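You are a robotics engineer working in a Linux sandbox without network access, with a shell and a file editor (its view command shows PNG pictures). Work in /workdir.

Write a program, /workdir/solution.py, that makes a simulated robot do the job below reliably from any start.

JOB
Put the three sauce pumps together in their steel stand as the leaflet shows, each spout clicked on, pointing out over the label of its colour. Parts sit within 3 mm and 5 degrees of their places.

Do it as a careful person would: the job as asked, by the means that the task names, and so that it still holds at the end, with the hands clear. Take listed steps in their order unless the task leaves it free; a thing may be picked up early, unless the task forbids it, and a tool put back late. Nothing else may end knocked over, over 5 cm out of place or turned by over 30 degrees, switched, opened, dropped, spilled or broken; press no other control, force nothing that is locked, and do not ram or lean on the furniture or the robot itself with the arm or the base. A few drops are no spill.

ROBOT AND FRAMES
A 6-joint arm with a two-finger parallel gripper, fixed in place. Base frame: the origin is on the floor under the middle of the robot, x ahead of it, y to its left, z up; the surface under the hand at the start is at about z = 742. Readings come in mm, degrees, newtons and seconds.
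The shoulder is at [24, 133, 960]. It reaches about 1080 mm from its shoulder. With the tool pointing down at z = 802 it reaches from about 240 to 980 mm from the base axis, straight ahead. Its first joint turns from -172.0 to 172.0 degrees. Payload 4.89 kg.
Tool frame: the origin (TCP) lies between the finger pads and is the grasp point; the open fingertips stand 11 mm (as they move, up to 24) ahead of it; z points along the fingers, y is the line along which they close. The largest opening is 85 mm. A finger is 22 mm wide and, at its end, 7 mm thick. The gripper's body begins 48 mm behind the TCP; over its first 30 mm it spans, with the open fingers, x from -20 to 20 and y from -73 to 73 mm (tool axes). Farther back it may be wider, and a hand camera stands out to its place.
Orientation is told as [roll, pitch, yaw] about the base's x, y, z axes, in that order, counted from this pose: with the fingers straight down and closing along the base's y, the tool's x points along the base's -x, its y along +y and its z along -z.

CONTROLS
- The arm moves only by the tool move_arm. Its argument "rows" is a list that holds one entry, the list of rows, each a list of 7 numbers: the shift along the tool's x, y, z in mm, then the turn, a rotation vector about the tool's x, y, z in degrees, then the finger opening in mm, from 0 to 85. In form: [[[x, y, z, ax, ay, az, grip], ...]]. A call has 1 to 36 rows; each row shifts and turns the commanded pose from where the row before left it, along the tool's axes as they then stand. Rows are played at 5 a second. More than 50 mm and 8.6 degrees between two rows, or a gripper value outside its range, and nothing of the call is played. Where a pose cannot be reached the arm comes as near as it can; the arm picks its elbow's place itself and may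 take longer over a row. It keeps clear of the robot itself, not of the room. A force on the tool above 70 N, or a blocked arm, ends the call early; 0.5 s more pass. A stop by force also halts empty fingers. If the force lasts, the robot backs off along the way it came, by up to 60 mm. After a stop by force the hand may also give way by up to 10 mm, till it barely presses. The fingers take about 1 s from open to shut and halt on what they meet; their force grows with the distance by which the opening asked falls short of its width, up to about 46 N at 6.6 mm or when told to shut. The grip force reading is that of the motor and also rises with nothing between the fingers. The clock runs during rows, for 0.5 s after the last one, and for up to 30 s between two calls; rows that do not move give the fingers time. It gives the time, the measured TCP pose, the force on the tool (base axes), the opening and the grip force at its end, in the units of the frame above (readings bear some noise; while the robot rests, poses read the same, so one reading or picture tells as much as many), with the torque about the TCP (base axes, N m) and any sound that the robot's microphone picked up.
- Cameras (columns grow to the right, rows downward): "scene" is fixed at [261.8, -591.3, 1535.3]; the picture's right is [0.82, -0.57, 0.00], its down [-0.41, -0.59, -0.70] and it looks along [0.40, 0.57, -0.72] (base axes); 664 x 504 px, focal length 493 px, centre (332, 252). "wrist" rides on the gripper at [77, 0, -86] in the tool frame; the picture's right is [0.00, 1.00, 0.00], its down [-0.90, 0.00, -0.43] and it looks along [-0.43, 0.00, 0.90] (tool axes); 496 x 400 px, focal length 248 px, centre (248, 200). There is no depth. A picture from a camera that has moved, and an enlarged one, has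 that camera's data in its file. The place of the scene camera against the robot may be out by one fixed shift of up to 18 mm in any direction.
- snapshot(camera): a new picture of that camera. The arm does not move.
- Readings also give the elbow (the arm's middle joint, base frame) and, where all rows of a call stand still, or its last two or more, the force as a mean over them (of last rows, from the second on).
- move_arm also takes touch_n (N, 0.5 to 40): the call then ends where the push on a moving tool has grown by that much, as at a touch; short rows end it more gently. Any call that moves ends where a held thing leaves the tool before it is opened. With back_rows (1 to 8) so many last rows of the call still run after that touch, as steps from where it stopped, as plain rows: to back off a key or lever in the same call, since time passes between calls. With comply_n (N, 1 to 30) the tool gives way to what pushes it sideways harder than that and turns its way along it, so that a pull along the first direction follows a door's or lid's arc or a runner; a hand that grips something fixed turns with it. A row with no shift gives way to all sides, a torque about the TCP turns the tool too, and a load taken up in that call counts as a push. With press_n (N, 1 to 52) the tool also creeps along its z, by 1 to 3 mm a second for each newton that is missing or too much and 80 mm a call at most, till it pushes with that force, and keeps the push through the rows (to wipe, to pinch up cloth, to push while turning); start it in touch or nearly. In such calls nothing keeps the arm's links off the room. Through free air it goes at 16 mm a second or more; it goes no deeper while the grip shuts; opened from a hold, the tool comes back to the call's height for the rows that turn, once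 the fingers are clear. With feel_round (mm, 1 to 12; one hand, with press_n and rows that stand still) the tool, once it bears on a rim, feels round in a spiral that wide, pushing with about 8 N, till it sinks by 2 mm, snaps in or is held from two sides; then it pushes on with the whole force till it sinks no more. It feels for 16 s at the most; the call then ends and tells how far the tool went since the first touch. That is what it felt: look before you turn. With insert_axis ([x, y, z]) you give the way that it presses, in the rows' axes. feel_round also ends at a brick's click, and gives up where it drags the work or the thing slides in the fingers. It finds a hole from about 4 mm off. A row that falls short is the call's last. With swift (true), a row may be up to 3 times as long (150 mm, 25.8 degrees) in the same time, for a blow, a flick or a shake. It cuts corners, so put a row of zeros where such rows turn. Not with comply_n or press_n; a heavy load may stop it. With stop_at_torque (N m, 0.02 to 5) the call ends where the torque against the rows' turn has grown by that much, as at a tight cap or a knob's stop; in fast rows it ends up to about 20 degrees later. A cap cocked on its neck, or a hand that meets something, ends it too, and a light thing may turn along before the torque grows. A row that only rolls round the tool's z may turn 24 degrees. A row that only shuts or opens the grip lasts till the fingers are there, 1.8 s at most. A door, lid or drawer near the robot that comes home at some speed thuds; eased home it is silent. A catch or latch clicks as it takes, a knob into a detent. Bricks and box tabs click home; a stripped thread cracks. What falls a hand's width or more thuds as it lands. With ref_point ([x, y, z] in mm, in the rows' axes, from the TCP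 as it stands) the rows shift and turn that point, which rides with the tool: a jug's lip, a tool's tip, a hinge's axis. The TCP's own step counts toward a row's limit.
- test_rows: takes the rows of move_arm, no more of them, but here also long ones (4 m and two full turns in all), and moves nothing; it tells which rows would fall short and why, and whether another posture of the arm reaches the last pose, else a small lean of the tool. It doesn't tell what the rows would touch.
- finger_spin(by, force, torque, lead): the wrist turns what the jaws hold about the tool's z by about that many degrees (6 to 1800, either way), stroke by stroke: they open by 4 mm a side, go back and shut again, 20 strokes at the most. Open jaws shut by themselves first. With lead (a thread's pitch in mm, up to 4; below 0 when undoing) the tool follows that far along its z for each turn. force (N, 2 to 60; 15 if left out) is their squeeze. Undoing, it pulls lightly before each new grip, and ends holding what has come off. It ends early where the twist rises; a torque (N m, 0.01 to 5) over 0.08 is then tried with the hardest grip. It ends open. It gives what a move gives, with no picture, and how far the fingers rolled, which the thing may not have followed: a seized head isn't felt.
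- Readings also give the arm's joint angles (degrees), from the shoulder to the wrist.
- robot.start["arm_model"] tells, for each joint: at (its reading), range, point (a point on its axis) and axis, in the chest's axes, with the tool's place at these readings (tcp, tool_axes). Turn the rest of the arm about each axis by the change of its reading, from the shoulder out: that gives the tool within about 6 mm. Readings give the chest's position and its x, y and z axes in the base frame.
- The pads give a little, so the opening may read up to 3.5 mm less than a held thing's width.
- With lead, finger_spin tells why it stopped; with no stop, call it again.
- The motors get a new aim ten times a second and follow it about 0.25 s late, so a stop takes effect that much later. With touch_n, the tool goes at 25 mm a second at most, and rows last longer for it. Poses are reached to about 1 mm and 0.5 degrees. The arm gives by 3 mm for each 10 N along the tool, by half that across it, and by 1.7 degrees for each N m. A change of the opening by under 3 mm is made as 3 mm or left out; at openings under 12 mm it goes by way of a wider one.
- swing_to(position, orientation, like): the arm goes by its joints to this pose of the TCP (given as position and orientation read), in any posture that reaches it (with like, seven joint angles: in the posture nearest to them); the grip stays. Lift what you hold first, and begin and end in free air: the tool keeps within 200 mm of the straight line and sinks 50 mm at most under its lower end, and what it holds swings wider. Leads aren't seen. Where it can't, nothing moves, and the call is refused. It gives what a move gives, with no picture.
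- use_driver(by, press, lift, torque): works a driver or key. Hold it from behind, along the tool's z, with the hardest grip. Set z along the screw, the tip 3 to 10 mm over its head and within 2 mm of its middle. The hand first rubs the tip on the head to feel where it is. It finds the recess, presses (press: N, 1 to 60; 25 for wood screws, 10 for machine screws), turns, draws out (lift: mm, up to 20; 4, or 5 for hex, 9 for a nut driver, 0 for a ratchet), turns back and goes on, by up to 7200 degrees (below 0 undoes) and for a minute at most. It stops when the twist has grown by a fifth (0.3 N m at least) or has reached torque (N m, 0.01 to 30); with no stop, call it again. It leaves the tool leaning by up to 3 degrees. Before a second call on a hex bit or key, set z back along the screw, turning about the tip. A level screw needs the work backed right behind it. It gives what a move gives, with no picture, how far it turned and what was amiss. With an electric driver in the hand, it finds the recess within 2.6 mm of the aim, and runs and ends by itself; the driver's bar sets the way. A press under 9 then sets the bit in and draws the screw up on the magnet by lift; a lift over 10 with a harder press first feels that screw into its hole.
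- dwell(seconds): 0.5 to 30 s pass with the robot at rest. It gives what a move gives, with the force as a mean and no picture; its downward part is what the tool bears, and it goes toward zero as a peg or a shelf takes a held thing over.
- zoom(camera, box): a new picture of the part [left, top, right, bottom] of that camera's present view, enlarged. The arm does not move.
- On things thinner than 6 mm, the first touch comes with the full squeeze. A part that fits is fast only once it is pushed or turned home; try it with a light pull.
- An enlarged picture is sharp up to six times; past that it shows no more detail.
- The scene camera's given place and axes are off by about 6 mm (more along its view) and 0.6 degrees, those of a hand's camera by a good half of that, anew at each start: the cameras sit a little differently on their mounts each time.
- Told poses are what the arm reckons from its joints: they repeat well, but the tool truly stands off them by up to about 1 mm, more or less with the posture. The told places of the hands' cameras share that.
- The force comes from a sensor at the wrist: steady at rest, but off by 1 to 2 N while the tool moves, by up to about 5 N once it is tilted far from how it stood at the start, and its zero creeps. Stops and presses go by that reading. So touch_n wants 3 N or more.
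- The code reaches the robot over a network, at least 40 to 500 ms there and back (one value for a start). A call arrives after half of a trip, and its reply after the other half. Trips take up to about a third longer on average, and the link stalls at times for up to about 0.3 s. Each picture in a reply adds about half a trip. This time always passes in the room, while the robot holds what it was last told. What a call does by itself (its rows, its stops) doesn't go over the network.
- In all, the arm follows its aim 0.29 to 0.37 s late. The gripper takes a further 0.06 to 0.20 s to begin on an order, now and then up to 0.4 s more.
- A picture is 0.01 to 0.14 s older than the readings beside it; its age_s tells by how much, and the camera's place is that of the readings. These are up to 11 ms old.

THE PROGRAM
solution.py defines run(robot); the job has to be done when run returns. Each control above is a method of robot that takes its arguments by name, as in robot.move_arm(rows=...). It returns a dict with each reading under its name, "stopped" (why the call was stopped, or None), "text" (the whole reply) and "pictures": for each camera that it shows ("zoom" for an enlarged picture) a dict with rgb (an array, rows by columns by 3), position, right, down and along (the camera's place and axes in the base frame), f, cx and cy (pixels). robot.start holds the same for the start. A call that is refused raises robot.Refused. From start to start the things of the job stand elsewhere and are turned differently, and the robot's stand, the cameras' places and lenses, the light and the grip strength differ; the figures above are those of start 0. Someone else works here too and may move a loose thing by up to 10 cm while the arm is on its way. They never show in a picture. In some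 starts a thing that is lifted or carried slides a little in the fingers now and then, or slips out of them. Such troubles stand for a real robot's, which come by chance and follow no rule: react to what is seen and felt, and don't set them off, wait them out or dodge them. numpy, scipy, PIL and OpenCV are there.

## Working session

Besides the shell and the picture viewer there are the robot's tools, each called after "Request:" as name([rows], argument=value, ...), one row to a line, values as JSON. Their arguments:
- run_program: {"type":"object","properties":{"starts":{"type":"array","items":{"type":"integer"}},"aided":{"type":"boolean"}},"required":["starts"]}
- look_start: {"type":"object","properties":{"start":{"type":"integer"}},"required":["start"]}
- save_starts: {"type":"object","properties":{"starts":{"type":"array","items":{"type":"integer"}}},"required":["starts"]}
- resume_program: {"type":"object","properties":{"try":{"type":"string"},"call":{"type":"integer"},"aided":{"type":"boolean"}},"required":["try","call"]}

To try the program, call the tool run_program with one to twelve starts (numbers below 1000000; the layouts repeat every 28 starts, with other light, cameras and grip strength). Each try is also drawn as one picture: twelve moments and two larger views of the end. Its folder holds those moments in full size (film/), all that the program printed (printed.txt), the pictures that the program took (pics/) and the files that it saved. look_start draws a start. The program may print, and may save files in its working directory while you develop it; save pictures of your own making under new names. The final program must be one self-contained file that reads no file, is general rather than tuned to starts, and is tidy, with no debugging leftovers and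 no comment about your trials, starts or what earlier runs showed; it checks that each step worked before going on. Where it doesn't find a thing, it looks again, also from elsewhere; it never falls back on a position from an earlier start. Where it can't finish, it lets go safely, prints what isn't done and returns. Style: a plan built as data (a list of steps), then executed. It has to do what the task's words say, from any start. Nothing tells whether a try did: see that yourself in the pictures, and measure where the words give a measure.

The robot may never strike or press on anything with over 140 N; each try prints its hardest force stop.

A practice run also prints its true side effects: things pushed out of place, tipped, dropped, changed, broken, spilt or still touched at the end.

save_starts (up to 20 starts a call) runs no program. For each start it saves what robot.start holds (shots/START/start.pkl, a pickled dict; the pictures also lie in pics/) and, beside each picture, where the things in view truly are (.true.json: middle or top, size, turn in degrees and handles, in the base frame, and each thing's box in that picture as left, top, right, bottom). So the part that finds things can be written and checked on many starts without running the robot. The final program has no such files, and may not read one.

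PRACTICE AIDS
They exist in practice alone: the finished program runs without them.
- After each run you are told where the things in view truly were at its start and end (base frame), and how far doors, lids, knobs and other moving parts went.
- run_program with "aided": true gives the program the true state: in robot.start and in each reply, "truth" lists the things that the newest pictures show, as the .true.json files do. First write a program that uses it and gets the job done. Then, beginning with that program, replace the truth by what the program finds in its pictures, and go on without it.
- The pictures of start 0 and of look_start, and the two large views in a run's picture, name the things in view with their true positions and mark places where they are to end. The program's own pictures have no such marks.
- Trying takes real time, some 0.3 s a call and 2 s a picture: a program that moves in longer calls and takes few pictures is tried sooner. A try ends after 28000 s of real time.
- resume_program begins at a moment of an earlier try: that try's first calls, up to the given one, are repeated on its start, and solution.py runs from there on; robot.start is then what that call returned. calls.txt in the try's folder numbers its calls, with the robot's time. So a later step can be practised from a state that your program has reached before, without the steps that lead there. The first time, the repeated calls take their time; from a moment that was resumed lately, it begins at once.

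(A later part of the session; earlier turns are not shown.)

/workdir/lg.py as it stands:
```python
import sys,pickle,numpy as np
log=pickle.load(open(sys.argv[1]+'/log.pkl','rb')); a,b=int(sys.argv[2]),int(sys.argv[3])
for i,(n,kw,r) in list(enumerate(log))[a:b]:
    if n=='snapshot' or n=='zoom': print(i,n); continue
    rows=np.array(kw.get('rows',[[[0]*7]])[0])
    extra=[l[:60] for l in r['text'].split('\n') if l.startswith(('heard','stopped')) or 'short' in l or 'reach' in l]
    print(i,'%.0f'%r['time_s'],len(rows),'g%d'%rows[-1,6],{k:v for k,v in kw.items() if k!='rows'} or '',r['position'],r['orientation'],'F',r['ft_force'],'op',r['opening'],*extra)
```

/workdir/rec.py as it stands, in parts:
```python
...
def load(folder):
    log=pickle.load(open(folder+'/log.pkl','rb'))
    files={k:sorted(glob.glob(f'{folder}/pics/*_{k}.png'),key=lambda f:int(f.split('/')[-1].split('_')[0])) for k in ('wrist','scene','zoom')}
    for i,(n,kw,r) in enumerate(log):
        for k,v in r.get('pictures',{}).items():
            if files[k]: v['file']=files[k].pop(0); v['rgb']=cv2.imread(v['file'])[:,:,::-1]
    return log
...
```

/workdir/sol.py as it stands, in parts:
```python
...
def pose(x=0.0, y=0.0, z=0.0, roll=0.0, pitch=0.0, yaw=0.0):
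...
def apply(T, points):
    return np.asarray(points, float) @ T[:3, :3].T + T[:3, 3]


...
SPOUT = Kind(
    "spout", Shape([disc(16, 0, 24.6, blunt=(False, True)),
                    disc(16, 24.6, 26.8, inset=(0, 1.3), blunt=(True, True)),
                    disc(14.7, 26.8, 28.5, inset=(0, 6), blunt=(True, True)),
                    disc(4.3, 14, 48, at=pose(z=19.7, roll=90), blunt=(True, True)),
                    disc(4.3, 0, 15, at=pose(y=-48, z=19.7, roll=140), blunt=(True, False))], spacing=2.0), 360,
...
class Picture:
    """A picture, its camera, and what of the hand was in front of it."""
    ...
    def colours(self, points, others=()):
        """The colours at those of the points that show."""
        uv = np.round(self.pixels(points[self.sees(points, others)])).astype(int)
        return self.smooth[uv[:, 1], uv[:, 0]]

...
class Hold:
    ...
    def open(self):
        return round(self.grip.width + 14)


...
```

Request:
run_program(starts=[17,18], aided=true)

```text
start 17: the program ran to its end; ended at 1372 s after 551 calls; force stops 0; side effects: none; picture: runs/019_start17/film.png
truly, at the start (base frame, mm): sauce pump stand middle [472.0, 87.0, 766.0], turned -32.0 degrees; sauce pot middle [694.0, 151.0, 786.0], turned -17.0 degrees; pump lid middle [560.0, 264.0, 755.0], turned -89.0 degrees; pump barrel middle [704.0, 35.0, 796.0], turned 26.0 degrees; pump plunger middle [624.0, -201.0, 798.0], turned -90.0 degrees; sauce pot middle [761.0, 394.0, 786.0], turned 79.0 degrees; pump lid middle [551.0, 369.0, 755.0], turned -100.0 degrees; pump barrel middle [809.0, -270.0, 794.0], turned 69.0 degrees; pump plunger middle [686.0, -201.0, 798.0], turned -90.0 degrees; sauce pot middle [719.0, 530.0, 786.0],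 turned 60.0 degrees; pump lid middle [538.0, 516.0, 755.0], turned -146.0 degrees; pump barrel middle [578.0, -75.0, 796.0], turned 86.0 degrees; pump plunger middle [748.0, -201.0, 798.0], turned -90.0 degrees; red spout middle [412.0, -139.0, 754.0], turned -71.0 degrees; yellow spout middle [471.0, -230.0, 756.0], turned 73.0 degrees; brown spout middle [503.0, -149.0, 755.0], turned 180.0 degrees
truly, at the end (base frame, mm): sauce pump stand middle [472.0, 87.0, 766.0], turned -32.0 degrees; sauce pot middle [545.0, 42.0, 794.0], turned -32.0 degrees; pump lid middle [398.0, 132.0, 845.0], turned -32.0 degrees; pump barrel middle [532.0, 24.0, 819.0], turned 23.0 degrees; pump plunger middle [386.0, 113.0, 865.0], turned -62.0 degrees; sauce pot middle [472.0, 87.0, 794.0], turned 148.0 degrees; pump lid middle [471.0, 87.0, 845.0], turned -32.0 degrees; pump barrel middle [387.0, 113.0, 818.0], turned 98.0 degrees; pump plunger middle [459.0, 68.0, 866.0], turned -77.0 degrees; sauce pot middle [398.0, 132.0, 793.0], turned 148.0 degrees; pump lid middle [544.0, 42.0, 846.0], turned -32.0 degrees; pump barrel middle [459.0, 68.0, 818.0], turned 98.0 degrees; pump plunger middle [532.0, 24.0, 866.0], turned -77.0 degrees; red spout middle [374.0, 94.0, 920.0], turned -32.0 degrees; yellow spout middle [447.0, 50.0, 921.0], turned -32.0 degrees; brown spout middle [503.0, -149.0, 755.0], turned 180.0 degrees
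 769.] 171 0.32 True
Trouble (fit the spout of pump 3): a brown spout isn't to be seen.
SEARCH brown spout [ 503. -141.  766.] 0.23 [ 503. -142.  768.] 177 0.28 True
Trouble (fit the spout of pump 3): a brown spout isn't to be seen.
SEARCH brown spout [ 501. -139.  773.] 0.39 [ 503. -149.  765.] 20 0.31 True
SEARCH brown spout [ 503. -149.  757.] 0.67 [ 503. -139.  755.] 0 0.22 False
Trouble (fit the spout of pump 3): a brown spout isn't to be seen.
SEARCH brown spout [ 500. -138.  788.] 0.27 [ 502. -143.  769.] 171 0.29 True
Trouble (fit the spout of pump 3): a brown spout isn't to be seen.
Trouble (fit the spout of pump 3): a brown spout isn't to be seen.
SEARCH brown spout [ 502. -140.  754.] 0.28 [ 504. -142.  767.] 176 0.27 True
Trouble (fit the spout of pump 3): a brown spout isn't to be seen.
Not done: fit the spout of pump 3; look over pump 1; look over pump 2; look over pump 3.

start 18: the program ran to its end; ended at 1408 s after 542 calls; force stops 0; side effects: none; picture: runs/019_start18/film.png
truly, at the start (base frame, mm): sauce pump stand middle [465.0, -501.0, 766.0], turned -132.0 degrees; sauce pot middle [644.0, -505.0, 786.0], turned 141.0 degrees; pump lid middle [566.0, -287.0, 755.0], turned 71.0 degrees; pump barrel middle [559.0, -598.0, 796.0], turned 41.0 degrees; pump plunger middle [284.0, -727.0, 798.0], turned -130.0 degrees; sauce pot middle [753.0, -387.0, 786.0], turned -153.0 degrees; pump lid middle [675.0, -222.0, 755.0], turned -152.0 degrees; pump barrel middle [511.0, -644.0, 796.0], turned -49.0 degrees; pump plunger middle [332.0, -767.0, 798.0], turned -130.0 degrees; sauce pot middle [900.0, -217.0, 786.0], turned 53.0 degrees; pump lid middle [801.0, -87.0, 754.0], turned 169.0 degrees; pump barrel middle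 [363.0, -360.0, 794.0], turned 91.0 degrees; pump plunger middle [379.0, -807.0, 798.0], turned -130.0 degrees; red spout middle [231.0, -567.0, 756.0], turned 41.0 degrees; yellow spout middle [213.0, -659.0, 755.0], turned 57.0 degrees; brown spout middle [262.0, -478.0, 754.0], turned -94.0 degrees
truly, at the end (base frame, mm): sauce pump stand middle [465.0, -501.0, 766.0], turned -132.0 degrees; sauce pot middle [585.0, 39.0, 785.0], turned -120.0 degrees; pump lid middle [566.0, -287.0, 755.0], turned 71.0 degrees; pump barrel middle [559.0, -598.0, 796.0], turned 41.0 degrees; pump plunger middle [284.0, -727.0, 798.0], turned -130.0 degrees; sauce pot middle [464.0, -500.0, 794.0], turned -132.0 degrees; pump lid middle [675.0, -222.0, 755.0], turned -152.0 degrees; pump barrel middle [511.0, -644.0, 796.0], turned -49.0 degrees; pump plunger middle [332.0, -767.0, 798.0], turned -130.0 degrees; sauce pot middle [521.0, -436.0, 794.0], turned 48.0 degrees; pump lid middle [801.0, -87.0, 754.0], turned 169.0 degrees; pump barrel middle [363.0, -360.0, 794.0], turned 91.0 degrees; pump plunger middle [379.0, -807.0, 798.0], turned -130.0 degrees; red spout middle [231.0, -567.0, 756.0], turned 41.0 degrees; yellow spout middle [213.0, -659.0, 755.0], turned 57.0 degrees; brown spout middle [262.0, -478.0, 754.0], turned -94.0 degrees
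6. -545.  766.] 0.31 [ 391. -546.  766.] 0 0.1 False
SEARCH stand [ 491. -472.  766.] 0.23 [ 527. -487.  766.] 0 0.1 False
Trouble (fit the pot of pump 3): a stand isn't to be seen.
SEARCH pot [ 373. -106.  787.] 0.55 [403. -68. 867.] 94 0.36 True
SEARCH pot [584.  40. 786.] 0.48 [584.  39. 786.] 0 0.61 False
STAND GONE 0.0
SEARCH stand [ 426. -545.  766.] 0.36 [ 429. -513.  766.] 0 0.11 False
SEARCH stand [ 486. -478.  766.] 0.34 [ 518. -478.  766.] 0 0.09 False
SEARCH stand [ 405. -289.  866.] 0.27 [ 396. -293.  766.] 0 0.14 False
SEARCH stand [ 407. -566.  766.] 0.25 [ 427. -546.  766.] 0 0.13 False
SEARCH stand [ 489. -475.  766.] 0.23 [ 500. -462.  766.] 0 0.1 False
Trouble (fit the pot of pump 3): a stand isn't to be seen.
Not done: fit the pot of pump 3; fit the lid of pump 1; fit the lid of pump 2; fit the lid of pump 3; fit the barrel of pump 1; fit the barrel of pump 2; fit th
```

```bash
cd /workdir && python judge.py runs/019*; head -3 runs/019_start17/out.txt; grep -v "^  " runs/019_start17/out.txt | head -20; grep -n -B12 -m1 -A8 "STAND GONE" runs/019_start18/out.txt | cut -c1-170
```

```text
019_start17 t1372 pot 1.2/0.0/0.6 z1 a0; lid 1.2/1.0/1.2 z1 a0; bar 0.8/1.2/1.9 z1 a0; plu 1.5/1.2/1.9 z2 a0; spo 1.4/1.6 z2 a0
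019_start18 t1408 pot 1.9/1.4 z0 a0
   stand 0.6 0.79 4 [-1.7  2.9 -3.1  0.1 -0.1 -0. ]
   parts [('stand', 0.6), ('drainer', 0.67), ('pot', 0.58), ('pot', 0.57), ('pot', 0.57), ('lid', 0.72), ('lid', 0.65), ('lid', 0.62), ('barrel', 0.72), ('barrel', 0.63), ('barrel', 0.57), ('plunger', 0.45), ('plunger', 0.45), ('plunger', 0.38), ('red spout', 0.66), ('brown spout', 0.0), ('yellow spout', 0.64)]
   parts [('stand', 0.6), ('drainer', 0.67), ('pot', 0.58), ('pot', 0.57), ('pot', 0.57), ('lid', 0.72), ('lid', 0.65), ('lid', 0.62), ('barrel', 0.72), ('barrel', 0.63), ('barrel', 0.57), ('plunger', 0.45), ('plunger', 0.45), ('plunger', 0.38), ('red spout', 0.66), ('brown spout', 0.0), ('yellow spout', 0.64)]
SEARCH pot [680. 497. 786.] 0.76 [680. 497. 786.] 0 0.77 False
SEARCH brown spout [ 500. -140.  766.] 0.28 [ 503. -139.  767.] 175 0.26 True
SEARCH brown spout [ 499. -138.  791.] 0.26 [ 502. -143.  769.] 171 0.32 True
Trouble (fit the spout of pump 3): a brown spout isn't to be seen.
SEARCH brown spout [ 503. -141.  766.] 0.23 [ 503. -142.  768.] 177 0.28 True
Trouble (fit the spout of pump 3): a brown spout isn't to be seen.
SEARCH brown spout [ 501. -139.  773.] 0.39 [ 503. -149.  765.] 20 0.31 True
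SEARCH brown spout [ 503. -149.  757.] 0.67 [ 503. -139.  755.] 0 0.22 False
Trouble (fit the spout of pump 3): a brown spout isn't to be seen.
SEARCH brown spout [ 500. -138.  788.] 0.27 [ 502. -143.  769.] 171 0.29 True
Trouble (fit the spout of pump 3): a brown spout isn't to be seen.
Trouble (fit the spout of pump 3): a brown spout isn't to be seen.
SEARCH brown spout [ 502. -140.  754.] 0.28 [ 504. -142.  767.] 176 0.27 True
Trouble (fit the spout of pump 3): a brown spout isn't to be seen.
Not done: fit the spout of pump 3; look over pump 1; look over pump 2; look over pump 3.
26-   centre [-0.8  1.3] -0.2 [0.4 0.2 0.3]   centre [0.1 0.2] -0.2 [ 1.8 -0.4  0.1]
27-   sits pot 0.84 [ 0.  -0.9 -0.1] [-0.2 -0.1 -0.1]
28-   look pot 0.87 [ 0.   0.4  0.  -0.4 -0.4  0.4]
29-   pot [ 644. -506.  786.] lean 1
30-   round 0.74 [ 0.1  0.2 -0.   0.  -0.2  0.1]   grip 57.2 [-0.9 -0.3  0.4 -0.1 -0.2  0.2] [0.3 0.  0.1]
31-Trouble (fit the pot of pump 3): the pot slipped out of the fingers.
32-SEARCH pot [ 646. -539.  786.] 0.65 [ 646. -539.  786.] 0 0.8 False
33-   look pot 0.84 [-0.1  0.4 -0.  -0.4  0.1  0.1]
34-   pot [ 645. -540.  786.] lean 1
35-   round 0.74 [-0.1  0.3  0.   0.   0.1  0. ]   grip 57.6 [-0.6  0.6  0.  -0.1  0.2 -0.1] [ 0.  -0.1  0.2]
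36-   hand 0.68 [ 0.2  0.9 -0.3 -0.  -0.4  0.1]
37-   support stand 0.0 [ 0.  0. -0.];
38:STAND GONE 0.0
39-SEARCH stand [ 407. -566.  766.] 0.24 [ 382. -555.  766.] 0 0.12 False
40-SEARCH stand [ 426. -545.  766.] 0.3 [ 385. -541.  766.] 0 0.11 False
41-SEARCH stand [ 492. -472.  766.] 0.22 [ 515. -491.  766.] 0 0.09 False
42-Trouble (fit the pot of pump 3): a stand isn't to be seen.
43-SEARCH pot [585.  39. 786.] 0.55 [586.  40. 786.] 1 0.63 False
44-   look pot 0.62 [-0.6  0.2 -0.1 -0.3  0.3 -0. ]
45-   pot [586.  40. 786.] lean 1
46-   round 0.54 [-0.4  1.1 -0.1  0.7  0.   0.3]   grip 57.6 [-0.   0.2 -0.8 -0.2 -0.1 -0.1] [ 0.  -0.2  0.9]
```

View /workdir/runs/019_start17/film.png

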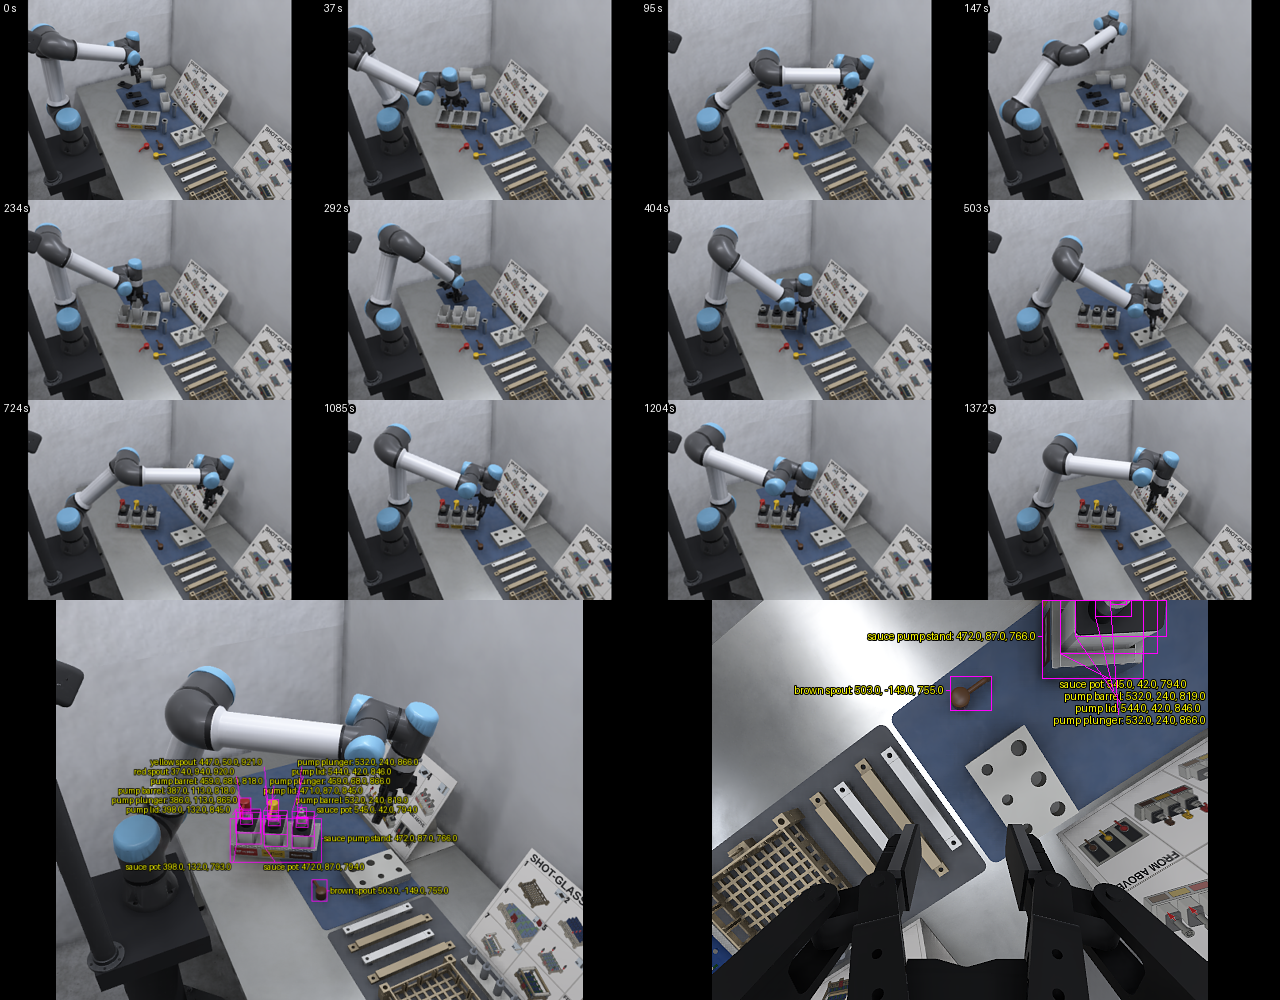

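```bash
cd /workdir && cat > t12.py <<'E'
from sol import *
from rec import *
import sys
np.set_printoptions(suppress=True,precision=1,linewidth=180)
import glob,os
rows=[]
for run in sorted(glob.glob('runs/01[789]_*')):
    log=pickle.load(open(run+'/log.pkl','rb'))
    files=sorted(glob.glob(f'{run}/pics/*_wrist.png'),key=lambda f:int(f.split('/')[-1].split('_')[0]))
    out={}
    k=0
    for n,kw,r in log[:40]:
        if 'wrist' in r.get('pictures',{}):
            d=dict(r['pictures']['wrist']); d['rgb']=cv2.imread(files[k])[:,:,::-1]; k+=1
            p=Picture(d)
            for t in r.get('truth') or []:
                if 'spout' in t['name'] and t['tilt']<10:
                    T=pose(*t['centre'][:2],t['foot_top_z'][0],yaw=t['yaw'])@pose(y=22.6)
                    c=p.colours(apply(T,SPOUT.paint))
                    if len(c)>4: out.setdefault(t['name'][0],[]).append(np.median(c,0))
    s=run[5:]
    for n in 'rby':
        if n in out:
            c=np.median(out[n],0); s+=f' | {n} {c.round()} r/b {c[0]/c[2]:.2f} hue {60*(c[1]-c[2])/(c[0]-c[2]):.0f}'
    print(s)
E
python t12.py; python lg.py runs/019_start18 84 100 | cut -c1-150
```

```text
017_start1 | r [128.  46.  43.] r/b 3.00 hue 2 | b [75. 55. 42.] r/b 1.76 hue 23 | y [157. 127.  49.] r/b 3.24 hue 43
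017_start3 | r [160.  63.  59.] r/b 2.73 hue 3 | b [98. 76. 60.] r/b 1.63 hue 25 | y [227. 189.  69.] r/b 3.27 hue 46
017_start4 | r [139.  55.  58.] r/b 2.39 hue -2 | b [80. 70. 61.] r/b 1.30 hue 27 | y [161. 142.  53.] r/b 3.06 hue 50
017_start5 | r [150.  58.  54.] r/b 2.76 hue 2 | b [83. 63. 51.] r/b 1.64 hue 22 | y [188. 154.  58.] r/b 3.26 hue 45
017_start6 | r [151.  62.  61.] r/b 2.45 hue 1 | b [83. 63. 50.] r/b 1.67 hue 24 | y [183. 154.  58.] r/b 3.15 hue 46
017_start7 | r [140.  58.  56.] r/b 2.50 hue 2 | b [81. 65. 51.] r/b 1.61 hue 27 | y [162. 136.  46.] r/b 3.48 hue 47
017_start8 | r [131.  49.  48.] r/b 2.74 hue 1 | b [82. 60. 53.] r/b 1.53 hue 14 | y [161. 128.  51.] r/b 3.14 hue 42
017_start9 | r [144.  65.  65.] r/b 2.21 hue 0 | b [83. 67. 59.] r/b 1.42 hue 20 | y [196. 168.  61.] r/b 3.23 hue 48
018_start10 | r [163.  54.  50.] r/b 3.29 hue 3 | b [91. 63. 46.] r/b 1.99 hue 24 | y [197. 159.  59.] r/b 3.32 hue 43
018_start11 | r [134.  54.  51.] r/b 2.63 hue 2 | b [80. 56. 41.] r/b 1.94 hue 23 | y [180. 146.  50.] r/b 3.60 hue 44
018_start12 | r [172.  61.  58.] r/b 2.97 hue 2 | b [104.  78.  66.] r/b 1.59 hue 19 | y [212. 165.  54.] r/b 3.95 hue 42
018_start13 | r [138.  54.  55.] r/b 2.49 hue -1 | b [88. 70. 61.] r/b 1.45 hue 21 | y [195. 165.  69.] r/b 2.82 hue 46
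018_start14 | r [157.  55.  48.] r/b 3.26 hue 4 | b [90. 64. 46.] r/b 1.96 hue 25 | y [195. 159.  49.] r/b 3.96 hue 45
018_start15 | r [162.  59.  54.] r/b 3.02 hue 3 | b [100.  74.  57.] r/b 1.76 hue 23 | y [200. 164.  59.] r/b 3.38 hue 44
018_start16 | r [83. 45. 42.] r/b 1.97 hue 4 | b [60. 52. 43.] r/b 1.39 hue 32 | y [147. 127.  50.] r/b 2.96 hue 48
018_start7 | r [139.  59.  59.] r/b 2.37 hue 0 | b [85. 68. 56.] r/b 1.54 hue 26 | y [168. 141.  47.] r/b 3.55 hue 46
019_start17 | r [142.  55.  58.] r/b 2.47 hue -2 | b [79. 62. 57.] r/b 1.38 hue 14 | y [178. 154.  67.] r/b 2.67 hue 47
019_start18 | r [151.  59.  52.] r/b 2.89 hue 4 | b [95. 73. 57.] r/b 1.66 hue 25 | y [199. 160.  58.] r/b 3.45 hue 44
84 194 9 g72 {'touch_n': 6} [642.9, -506.8, 824.9] [0.1, 0.5, -128.8] F [0.3, 0.1, 0.4] op 72.0
85 snapshot
86 197 1 g53  [643.0, -506.8, 825.1] [0.4, 0.2, -128.8] F [0.3, 0.0, 0.1] op 57.2
87 200 7 g53 {'touch_n': 15} [642.7, -506.5, 860.1] [0.5, 0.2, -128.8] F [-0.1, 0.0, -1.7] op 57.2
88 202 18 g53  [608.8, -516.3, 956.8] [0.4, 0.4, -116.0] F [0.4, 0.2, -0.2] op 52.6 stopped in row 5: the held thing left the tool; the commande
89 205 11 g53  [584.3, -457.9, 992.4] [0.1, 0.3, -51.2] F [0.2, 0.0, -0.7] op 52.6
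90 snapshot
91 209 11 g53  [564.5, -531.8, 992.0] [0.2, 0.7, 19.1] F [0.2, 0.5, -0.4] op 52.6
92 snapshot
93 214 20 g53  [661.3, -452.6, 993.2] [-0.2, 0.6, -121.2] F [-0.1, -0.2, -0.1] op 52.6
94 snapshot
95 235 11 g53  [630.2, -518.7, 918.5] [-0.2, 0.2, -51.8] F [0.7, 0.5, 0.0] op 52.6
96 snapshot
97 238 11 g53  [620.9, -548.0, 918.9] [-0.1, 0.3, 17.9] F [0.3, 0.6, -0.6] op 52.6
98 snapshot
99 244 20 g53  [659.8, -517.0, 918.4] [0.0, 0.6, -121.7] F [-0.2, -0.3, -0.8] op 52.6
```

```bash
cd /workdir && python lg.py runs/019_start18 100 112 | cut -c1-150; ls runs/019_start18/pics | grep zoom.png | head; cat mont.py
```

```text
100 snapshot
101 255 5 g72  [646.4, -539.8, 896.2] [-0.4, 0.2, -140.4] F [0.3, 0.5, 0.2] op 72.4
102 snapshot
103 257 3 g72  [644.7, -540.4, 890.2] [-0.4, 0.2, -140.3] F [0.3, 0.0, 0.1] op 72.4
104 261 9 g72 {'touch_n': 6} [645.0, -541.0, 825.1] [-0.2, 0.7, -140.3] F [-0.1, 0.0, 0.0] op 72.4
105 snapshot
106 264 1 g53  [645.0, -541.0, 825.3] [-0.1, 0.7, -140.3] F [0.0, -0.1, 0.2] op 57.6
107 267 7 g53 {'touch_n': 15} [644.9, -540.8, 860.2] [-0.1, 0.7, -140.3] F [0.3, 0.0, -1.8] op 57.6
108 272 20 g53  [408.4, -565.3, 896.7] [-0.2, 0.3, -41.7] F [0.2, 0.3, -0.9] op 57.6
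109 zoom
110 275 9 g53  [428.7, -443.1, 992.0] [0.4, 0.4, -58.9] F [0.0, -0.2, -1.0] op 57.6
111 snapshot
064_zoom.png
066_zoom.png
074_zoom.png
086_zoom.png
088_zoom.png
090_zoom.png
092_zoom.png
100_zoom.png
135_zoom.png
225_zoom.png
import sys, cv2, numpy as np, os
def mont(files,out,cols=2,scale=1.0,label=True):
    ims=[cv2.imread(f) if isinstance(f,str) else f for f in files]
    if scale!=1: ims=[cv2.resize(i,None,fx=scale,fy=scale,interpolation=cv2.INTER_CUBIC if scale>1 else cv2.INTER_AREA) for i in ims]
    h=max(i.shape[0] for i in ims); w=max(i.shape[1] for i in ims)
    rows=(len(ims)+cols-1)//cols
    M=np.zeros((rows*h,cols*w,3),np.uint8)
    for k,i in enumerate(ims):
        if i.ndim==2: i=cv2.cvtColor(i,cv2.COLOR_GRAY2BGR)
        i=i.copy()
        if label and isinstance(files[k],str): cv2.putText(i,os.path.basename(files[k])[:-4],(4,14),0,0.45,(0,255,0),1)
        M[k//cols*h:k//cols*h+i.shape[0],k%cols*w:k%cols*w+i.shape[1]]=i
    cv2.imwrite(out,M)
if __name__=='__main__':
    mont(sys.argv[4:],sys.argv[1],int(sys.argv[2]),float(sys.argv[3]))
```

```bash
cd /workdir && ls runs/019_start18/pics | grep png | sed -n 36,52p | tr '\n' ' '; python mont.py tmp/m.png 3 0.8 runs/019_start18/pics/{086,090,100}_zoom.png
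```

```text
102_wrist.png 106_wrist.png 112_wrist.png 114_wrist.png 117_wrist.png 120_wrist.png 122_wrist.png 124_wrist.png 127_wrist.png 130_wrist.png 135_zoom.png 137_wrist.png 139_wrist.png 141_wrist.png 144_wrist.png 146_wrist.png 148_wrist.png 
```

View /workdir/tmp/m.png

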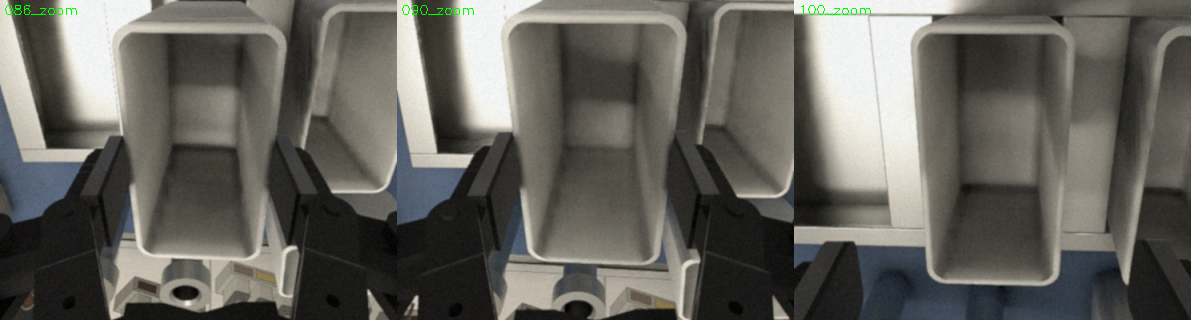

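View /workdir/runs/019_start18/pics/135_zoom.png

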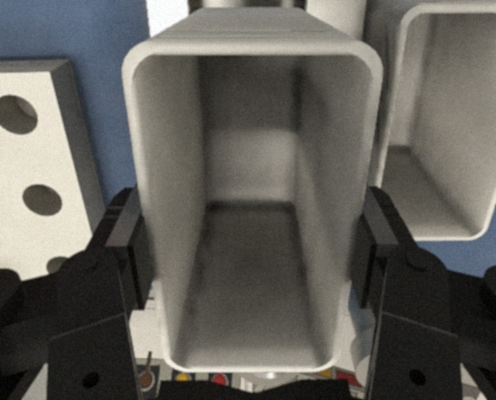

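```bash
cd /workdir && grep -h "support stand" runs/01[6789]*/out.txt | awk '{k=$7; if(k==""||k=="off")k="pot"; print $3}' | sort -n | head -20 | tr '\n' ' '; grep -h "support stand" runs/01[6789]*/out.txt | grep -v "support [plb]" | sed 's/.*\[//; s/\].*//' | awk '{printf "%s %s %s | ", $1,$2,$3}'
```

```text
0.0 0.0 0.0 0.0 0.0 0.38 0.44 0.5 0.51 0.51 0.52 0.53 0.53 0.54 0.57 0.58 0.59 0.61 0.61 0.61 -0.2 -0.2 0.1 | 0.1 -0. 0.1 | -0.2 0. -0. | 0.4 0.1 0.1 | -0.2 -0.6 0. | -0. -0.5 -0. | 0.8 -0.5 -0.1 | -0.3 0.8 -0.1 | -0.5 -0. 0. | -0.1 0.2 0. | 0.4 -0. 0. | -0.4 -0.4 -0. | 0.1 -0. 0. | 0.3 0.3 -0. | -0.3 -0. 0. | -0. 0. -0. | -0.3 -0. -0. | 0.3 0.1 0. | 0. 0. 0. | -0.3 -0. -0. | -0.1 0. -0. | 0.1 -0. -0.1 | 0. 0.6 0. | -0.5 -0. 0. | 0.2 0.5 -0. | -0.4 -0.2 -0.1 | -0.3 0.2 -0. | 0.2 0. 0. | 0.3 -0.1 -0. | -0.4 0.1 -0. | 0.1 0.3 0. | 0.6 0.1 0. | -0. 0.1 0.1 | -0.9 0. -0. | 0.1 -0.1 0.1 | 0.1 0.2 0.1 | -0.4 0.4 -0. | -0. -0.2 0. | 0.1 0.2 -0.1 | 0.1 -0. 0. | 0.7 0. 0.1 | -0.1 -0.2 0.1 | -0.5 -0. 0. | 0.2 0.2 -0.1 | -0. -0.3 -0. | -0.2 0.5 -0. | -0.3 0. -0. | -0.1 -0.2 0.1 | -0. 0.1 0. | -0.2 0. -0. | 0.3 0.4 -0.1 | 0.2 -0.6 0. | -1. 0. -0. | 0.4 0.1 0.1 | 0.2 0.5 0. | -0. -0.6 -0. | -0.1 -0. 0. | 0.4 0.6 0.1 | -0.2 -0.4 0. | 0.2 0.1 -0. | -0.3 -0.6 0. | 0.1 0.3 0. | -0.1 -0.1 -0. | 0. 0. -0. | 0. 0. -0. | 0. 0. -0. | 0. 0. -0. | 0. 0. -0. | 
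```

```bash
cd /workdir && python - <<'E'
import re
s=open('t12.py').read()
s=s.replace("    out={}\n","    out={}; W=[]\n").replace("            p=Picture(d)\n","""            p=Picture(d)
            if k<=8: W.append(p.smooth[::4,::4].reshape(-1,3))
""").replace("    s=run[5:]\n","""    W=np.vstack(W); W=W[W.max(1)<245]; W=W[W.sum(1)>np.percentile(W.sum(1),55)]; g=np.median(W/W.mean(1,keepdims=True),0)
    s=run[5:]+str((g*100).round())
""").replace("c=np.median(out[n],0);","A=np.array(out[n])/g; H=60*(A[:,1]-A[:,2])/(A[:,0]-A[:,2]); c=np.median(A,0);").replace("{c.round()} r/b {c[0]/c[2]:.2f} hue {60*(c[1]-c[2])/(c[0]-c[2]):.0f}","{c[0]:.0f} r/b {(A[:,0]/A[:,2]).min():.2f}-{(A[:,0]/A[:,2]).max():.2f} hue {H.min():.0f}-{H.max():.0f}")
open('t12.py','w').write(s)
E
python t12.py
```

```text
017_start1[103. 101.  96.] | r 124 r/b 2.27-3.14 hue 0-1 | b 72 r/b 1.52-1.82 hue 20-25 | y 152 r/b 0.97-3.54 hue 37-46
017_start3[101. 102.  96.] | r 158 r/b 0.92-2.76 hue -6-52 | b 97 r/b 1.20-1.89 hue -2-30 | y 223 r/b 2.73-4.04 hue 44-46
017_start4[ 95. 101. 104.] | r 146 r/b 1.10-2.82 hue -2-3 | b 84 r/b 0.90-1.78 hue 4-30 | y 170 r/b 3.19-3.84 hue 45-46
017_start5[103. 101.  97.] | r 146 r/b 1.12-3.10 hue -6-1 | b 81 r/b 1.34-1.81 hue 18-24 | y 183 r/b 2.98-3.65 hue 45-46
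017_start6[100. 101. 100.] | r 151 r/b 2.12-2.82 hue -1-1 | b 84 r/b 0.93-1.87 hue 21-56 | y 184 r/b 0.93-3.53 hue 43-46
017_start7[100. 102.  97.] | r 139 r/b 1.94-2.79 hue -6-1 | b 81 r/b 0.98-1.72 hue 0-27 | y 161 r/b 1.10-4.29 hue 39-51
017_start8[104.  99.  97.] | r 126 r/b 1.04-2.80 hue -63-1 | b 79 r/b 1.32-1.54 hue -3-21 | y 155 r/b 1.77-3.47 hue 45-55
017_start9[ 98. 101. 101.] | r 146 r/b 2.25-2.92 hue -0-2 | b 85 r/b 0.94-1.55 hue 20-36 | y 200 r/b 0.94-3.48 hue 35-47
018_start10[104. 100.  95.] | r 157 r/b 1.01-3.26 hue -12-23 | b 87 r/b 1.40-1.93 hue 19-25 | y 190 r/b 0.97-3.39 hue 44-81
018_start11[103. 101.  96.] | r 131 r/b 2.26-3.24 hue -0-2 | b 77 r/b 0.97-2.05 hue 15-58 | y 175 r/b 0.96-3.54 hue 45-56
018_start12[105.  99.  96.] | r 164 r/b 2.02-3.03 hue -1-1 | b 99 r/b 1.30-1.69 hue 15-27 | y 202 r/b 0.97-3.90 hue -11-53
018_start13[ 99. 100. 101.] | r 139 r/b 2.18-3.17 hue -4-1 | b 89 r/b 1.35-1.71 hue 9-23 | y 197 r/b 0.94-3.29 hue 44-61
018_start14[105. 101.  93.] | r 150 r/b 1.05-2.90 hue -4-1 | b 86 r/b 1.45-1.88 hue 19-27 | y 186 r/b 2.59-3.92 hue 45-46
018_start15[104. 101.  95.] | r 156 r/b 0.98-2.95 hue -2-232 | b 96 r/b 0.95-1.86 hue 14-174 | y 193 r/b 2.61-3.95 hue 44-47
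018_start16[101. 102.  98.] | r 83 r/b 0.72-3.03 hue -9-38 | b 59 r/b 0.78-1.80 hue -1826-152 | y 146 r/b 1.94-4.26 hue 40-60
018_start7[100. 102.  97.] | r 138 r/b 1.94-2.56 hue -5-1 | b 85 r/b 0.98-1.59 hue -16-27 | y 167 r/b 0.97-4.09 hue 25-55
019_start17[ 96. 100. 104.] | r 148 r/b 2.35-2.76 hue -1-1 | b 82 r/b 0.90-1.69 hue 16-40 | y 185 r/b 2.11-3.53 hue 36-46
019_start18[104. 101.  94.] | r 145 r/b 1.21-2.96 hue -1-3 | b 92 r/b 1.00-1.62 hue -1449-25 | y 192 r/b 2.82-3.43 hue 44-46
```

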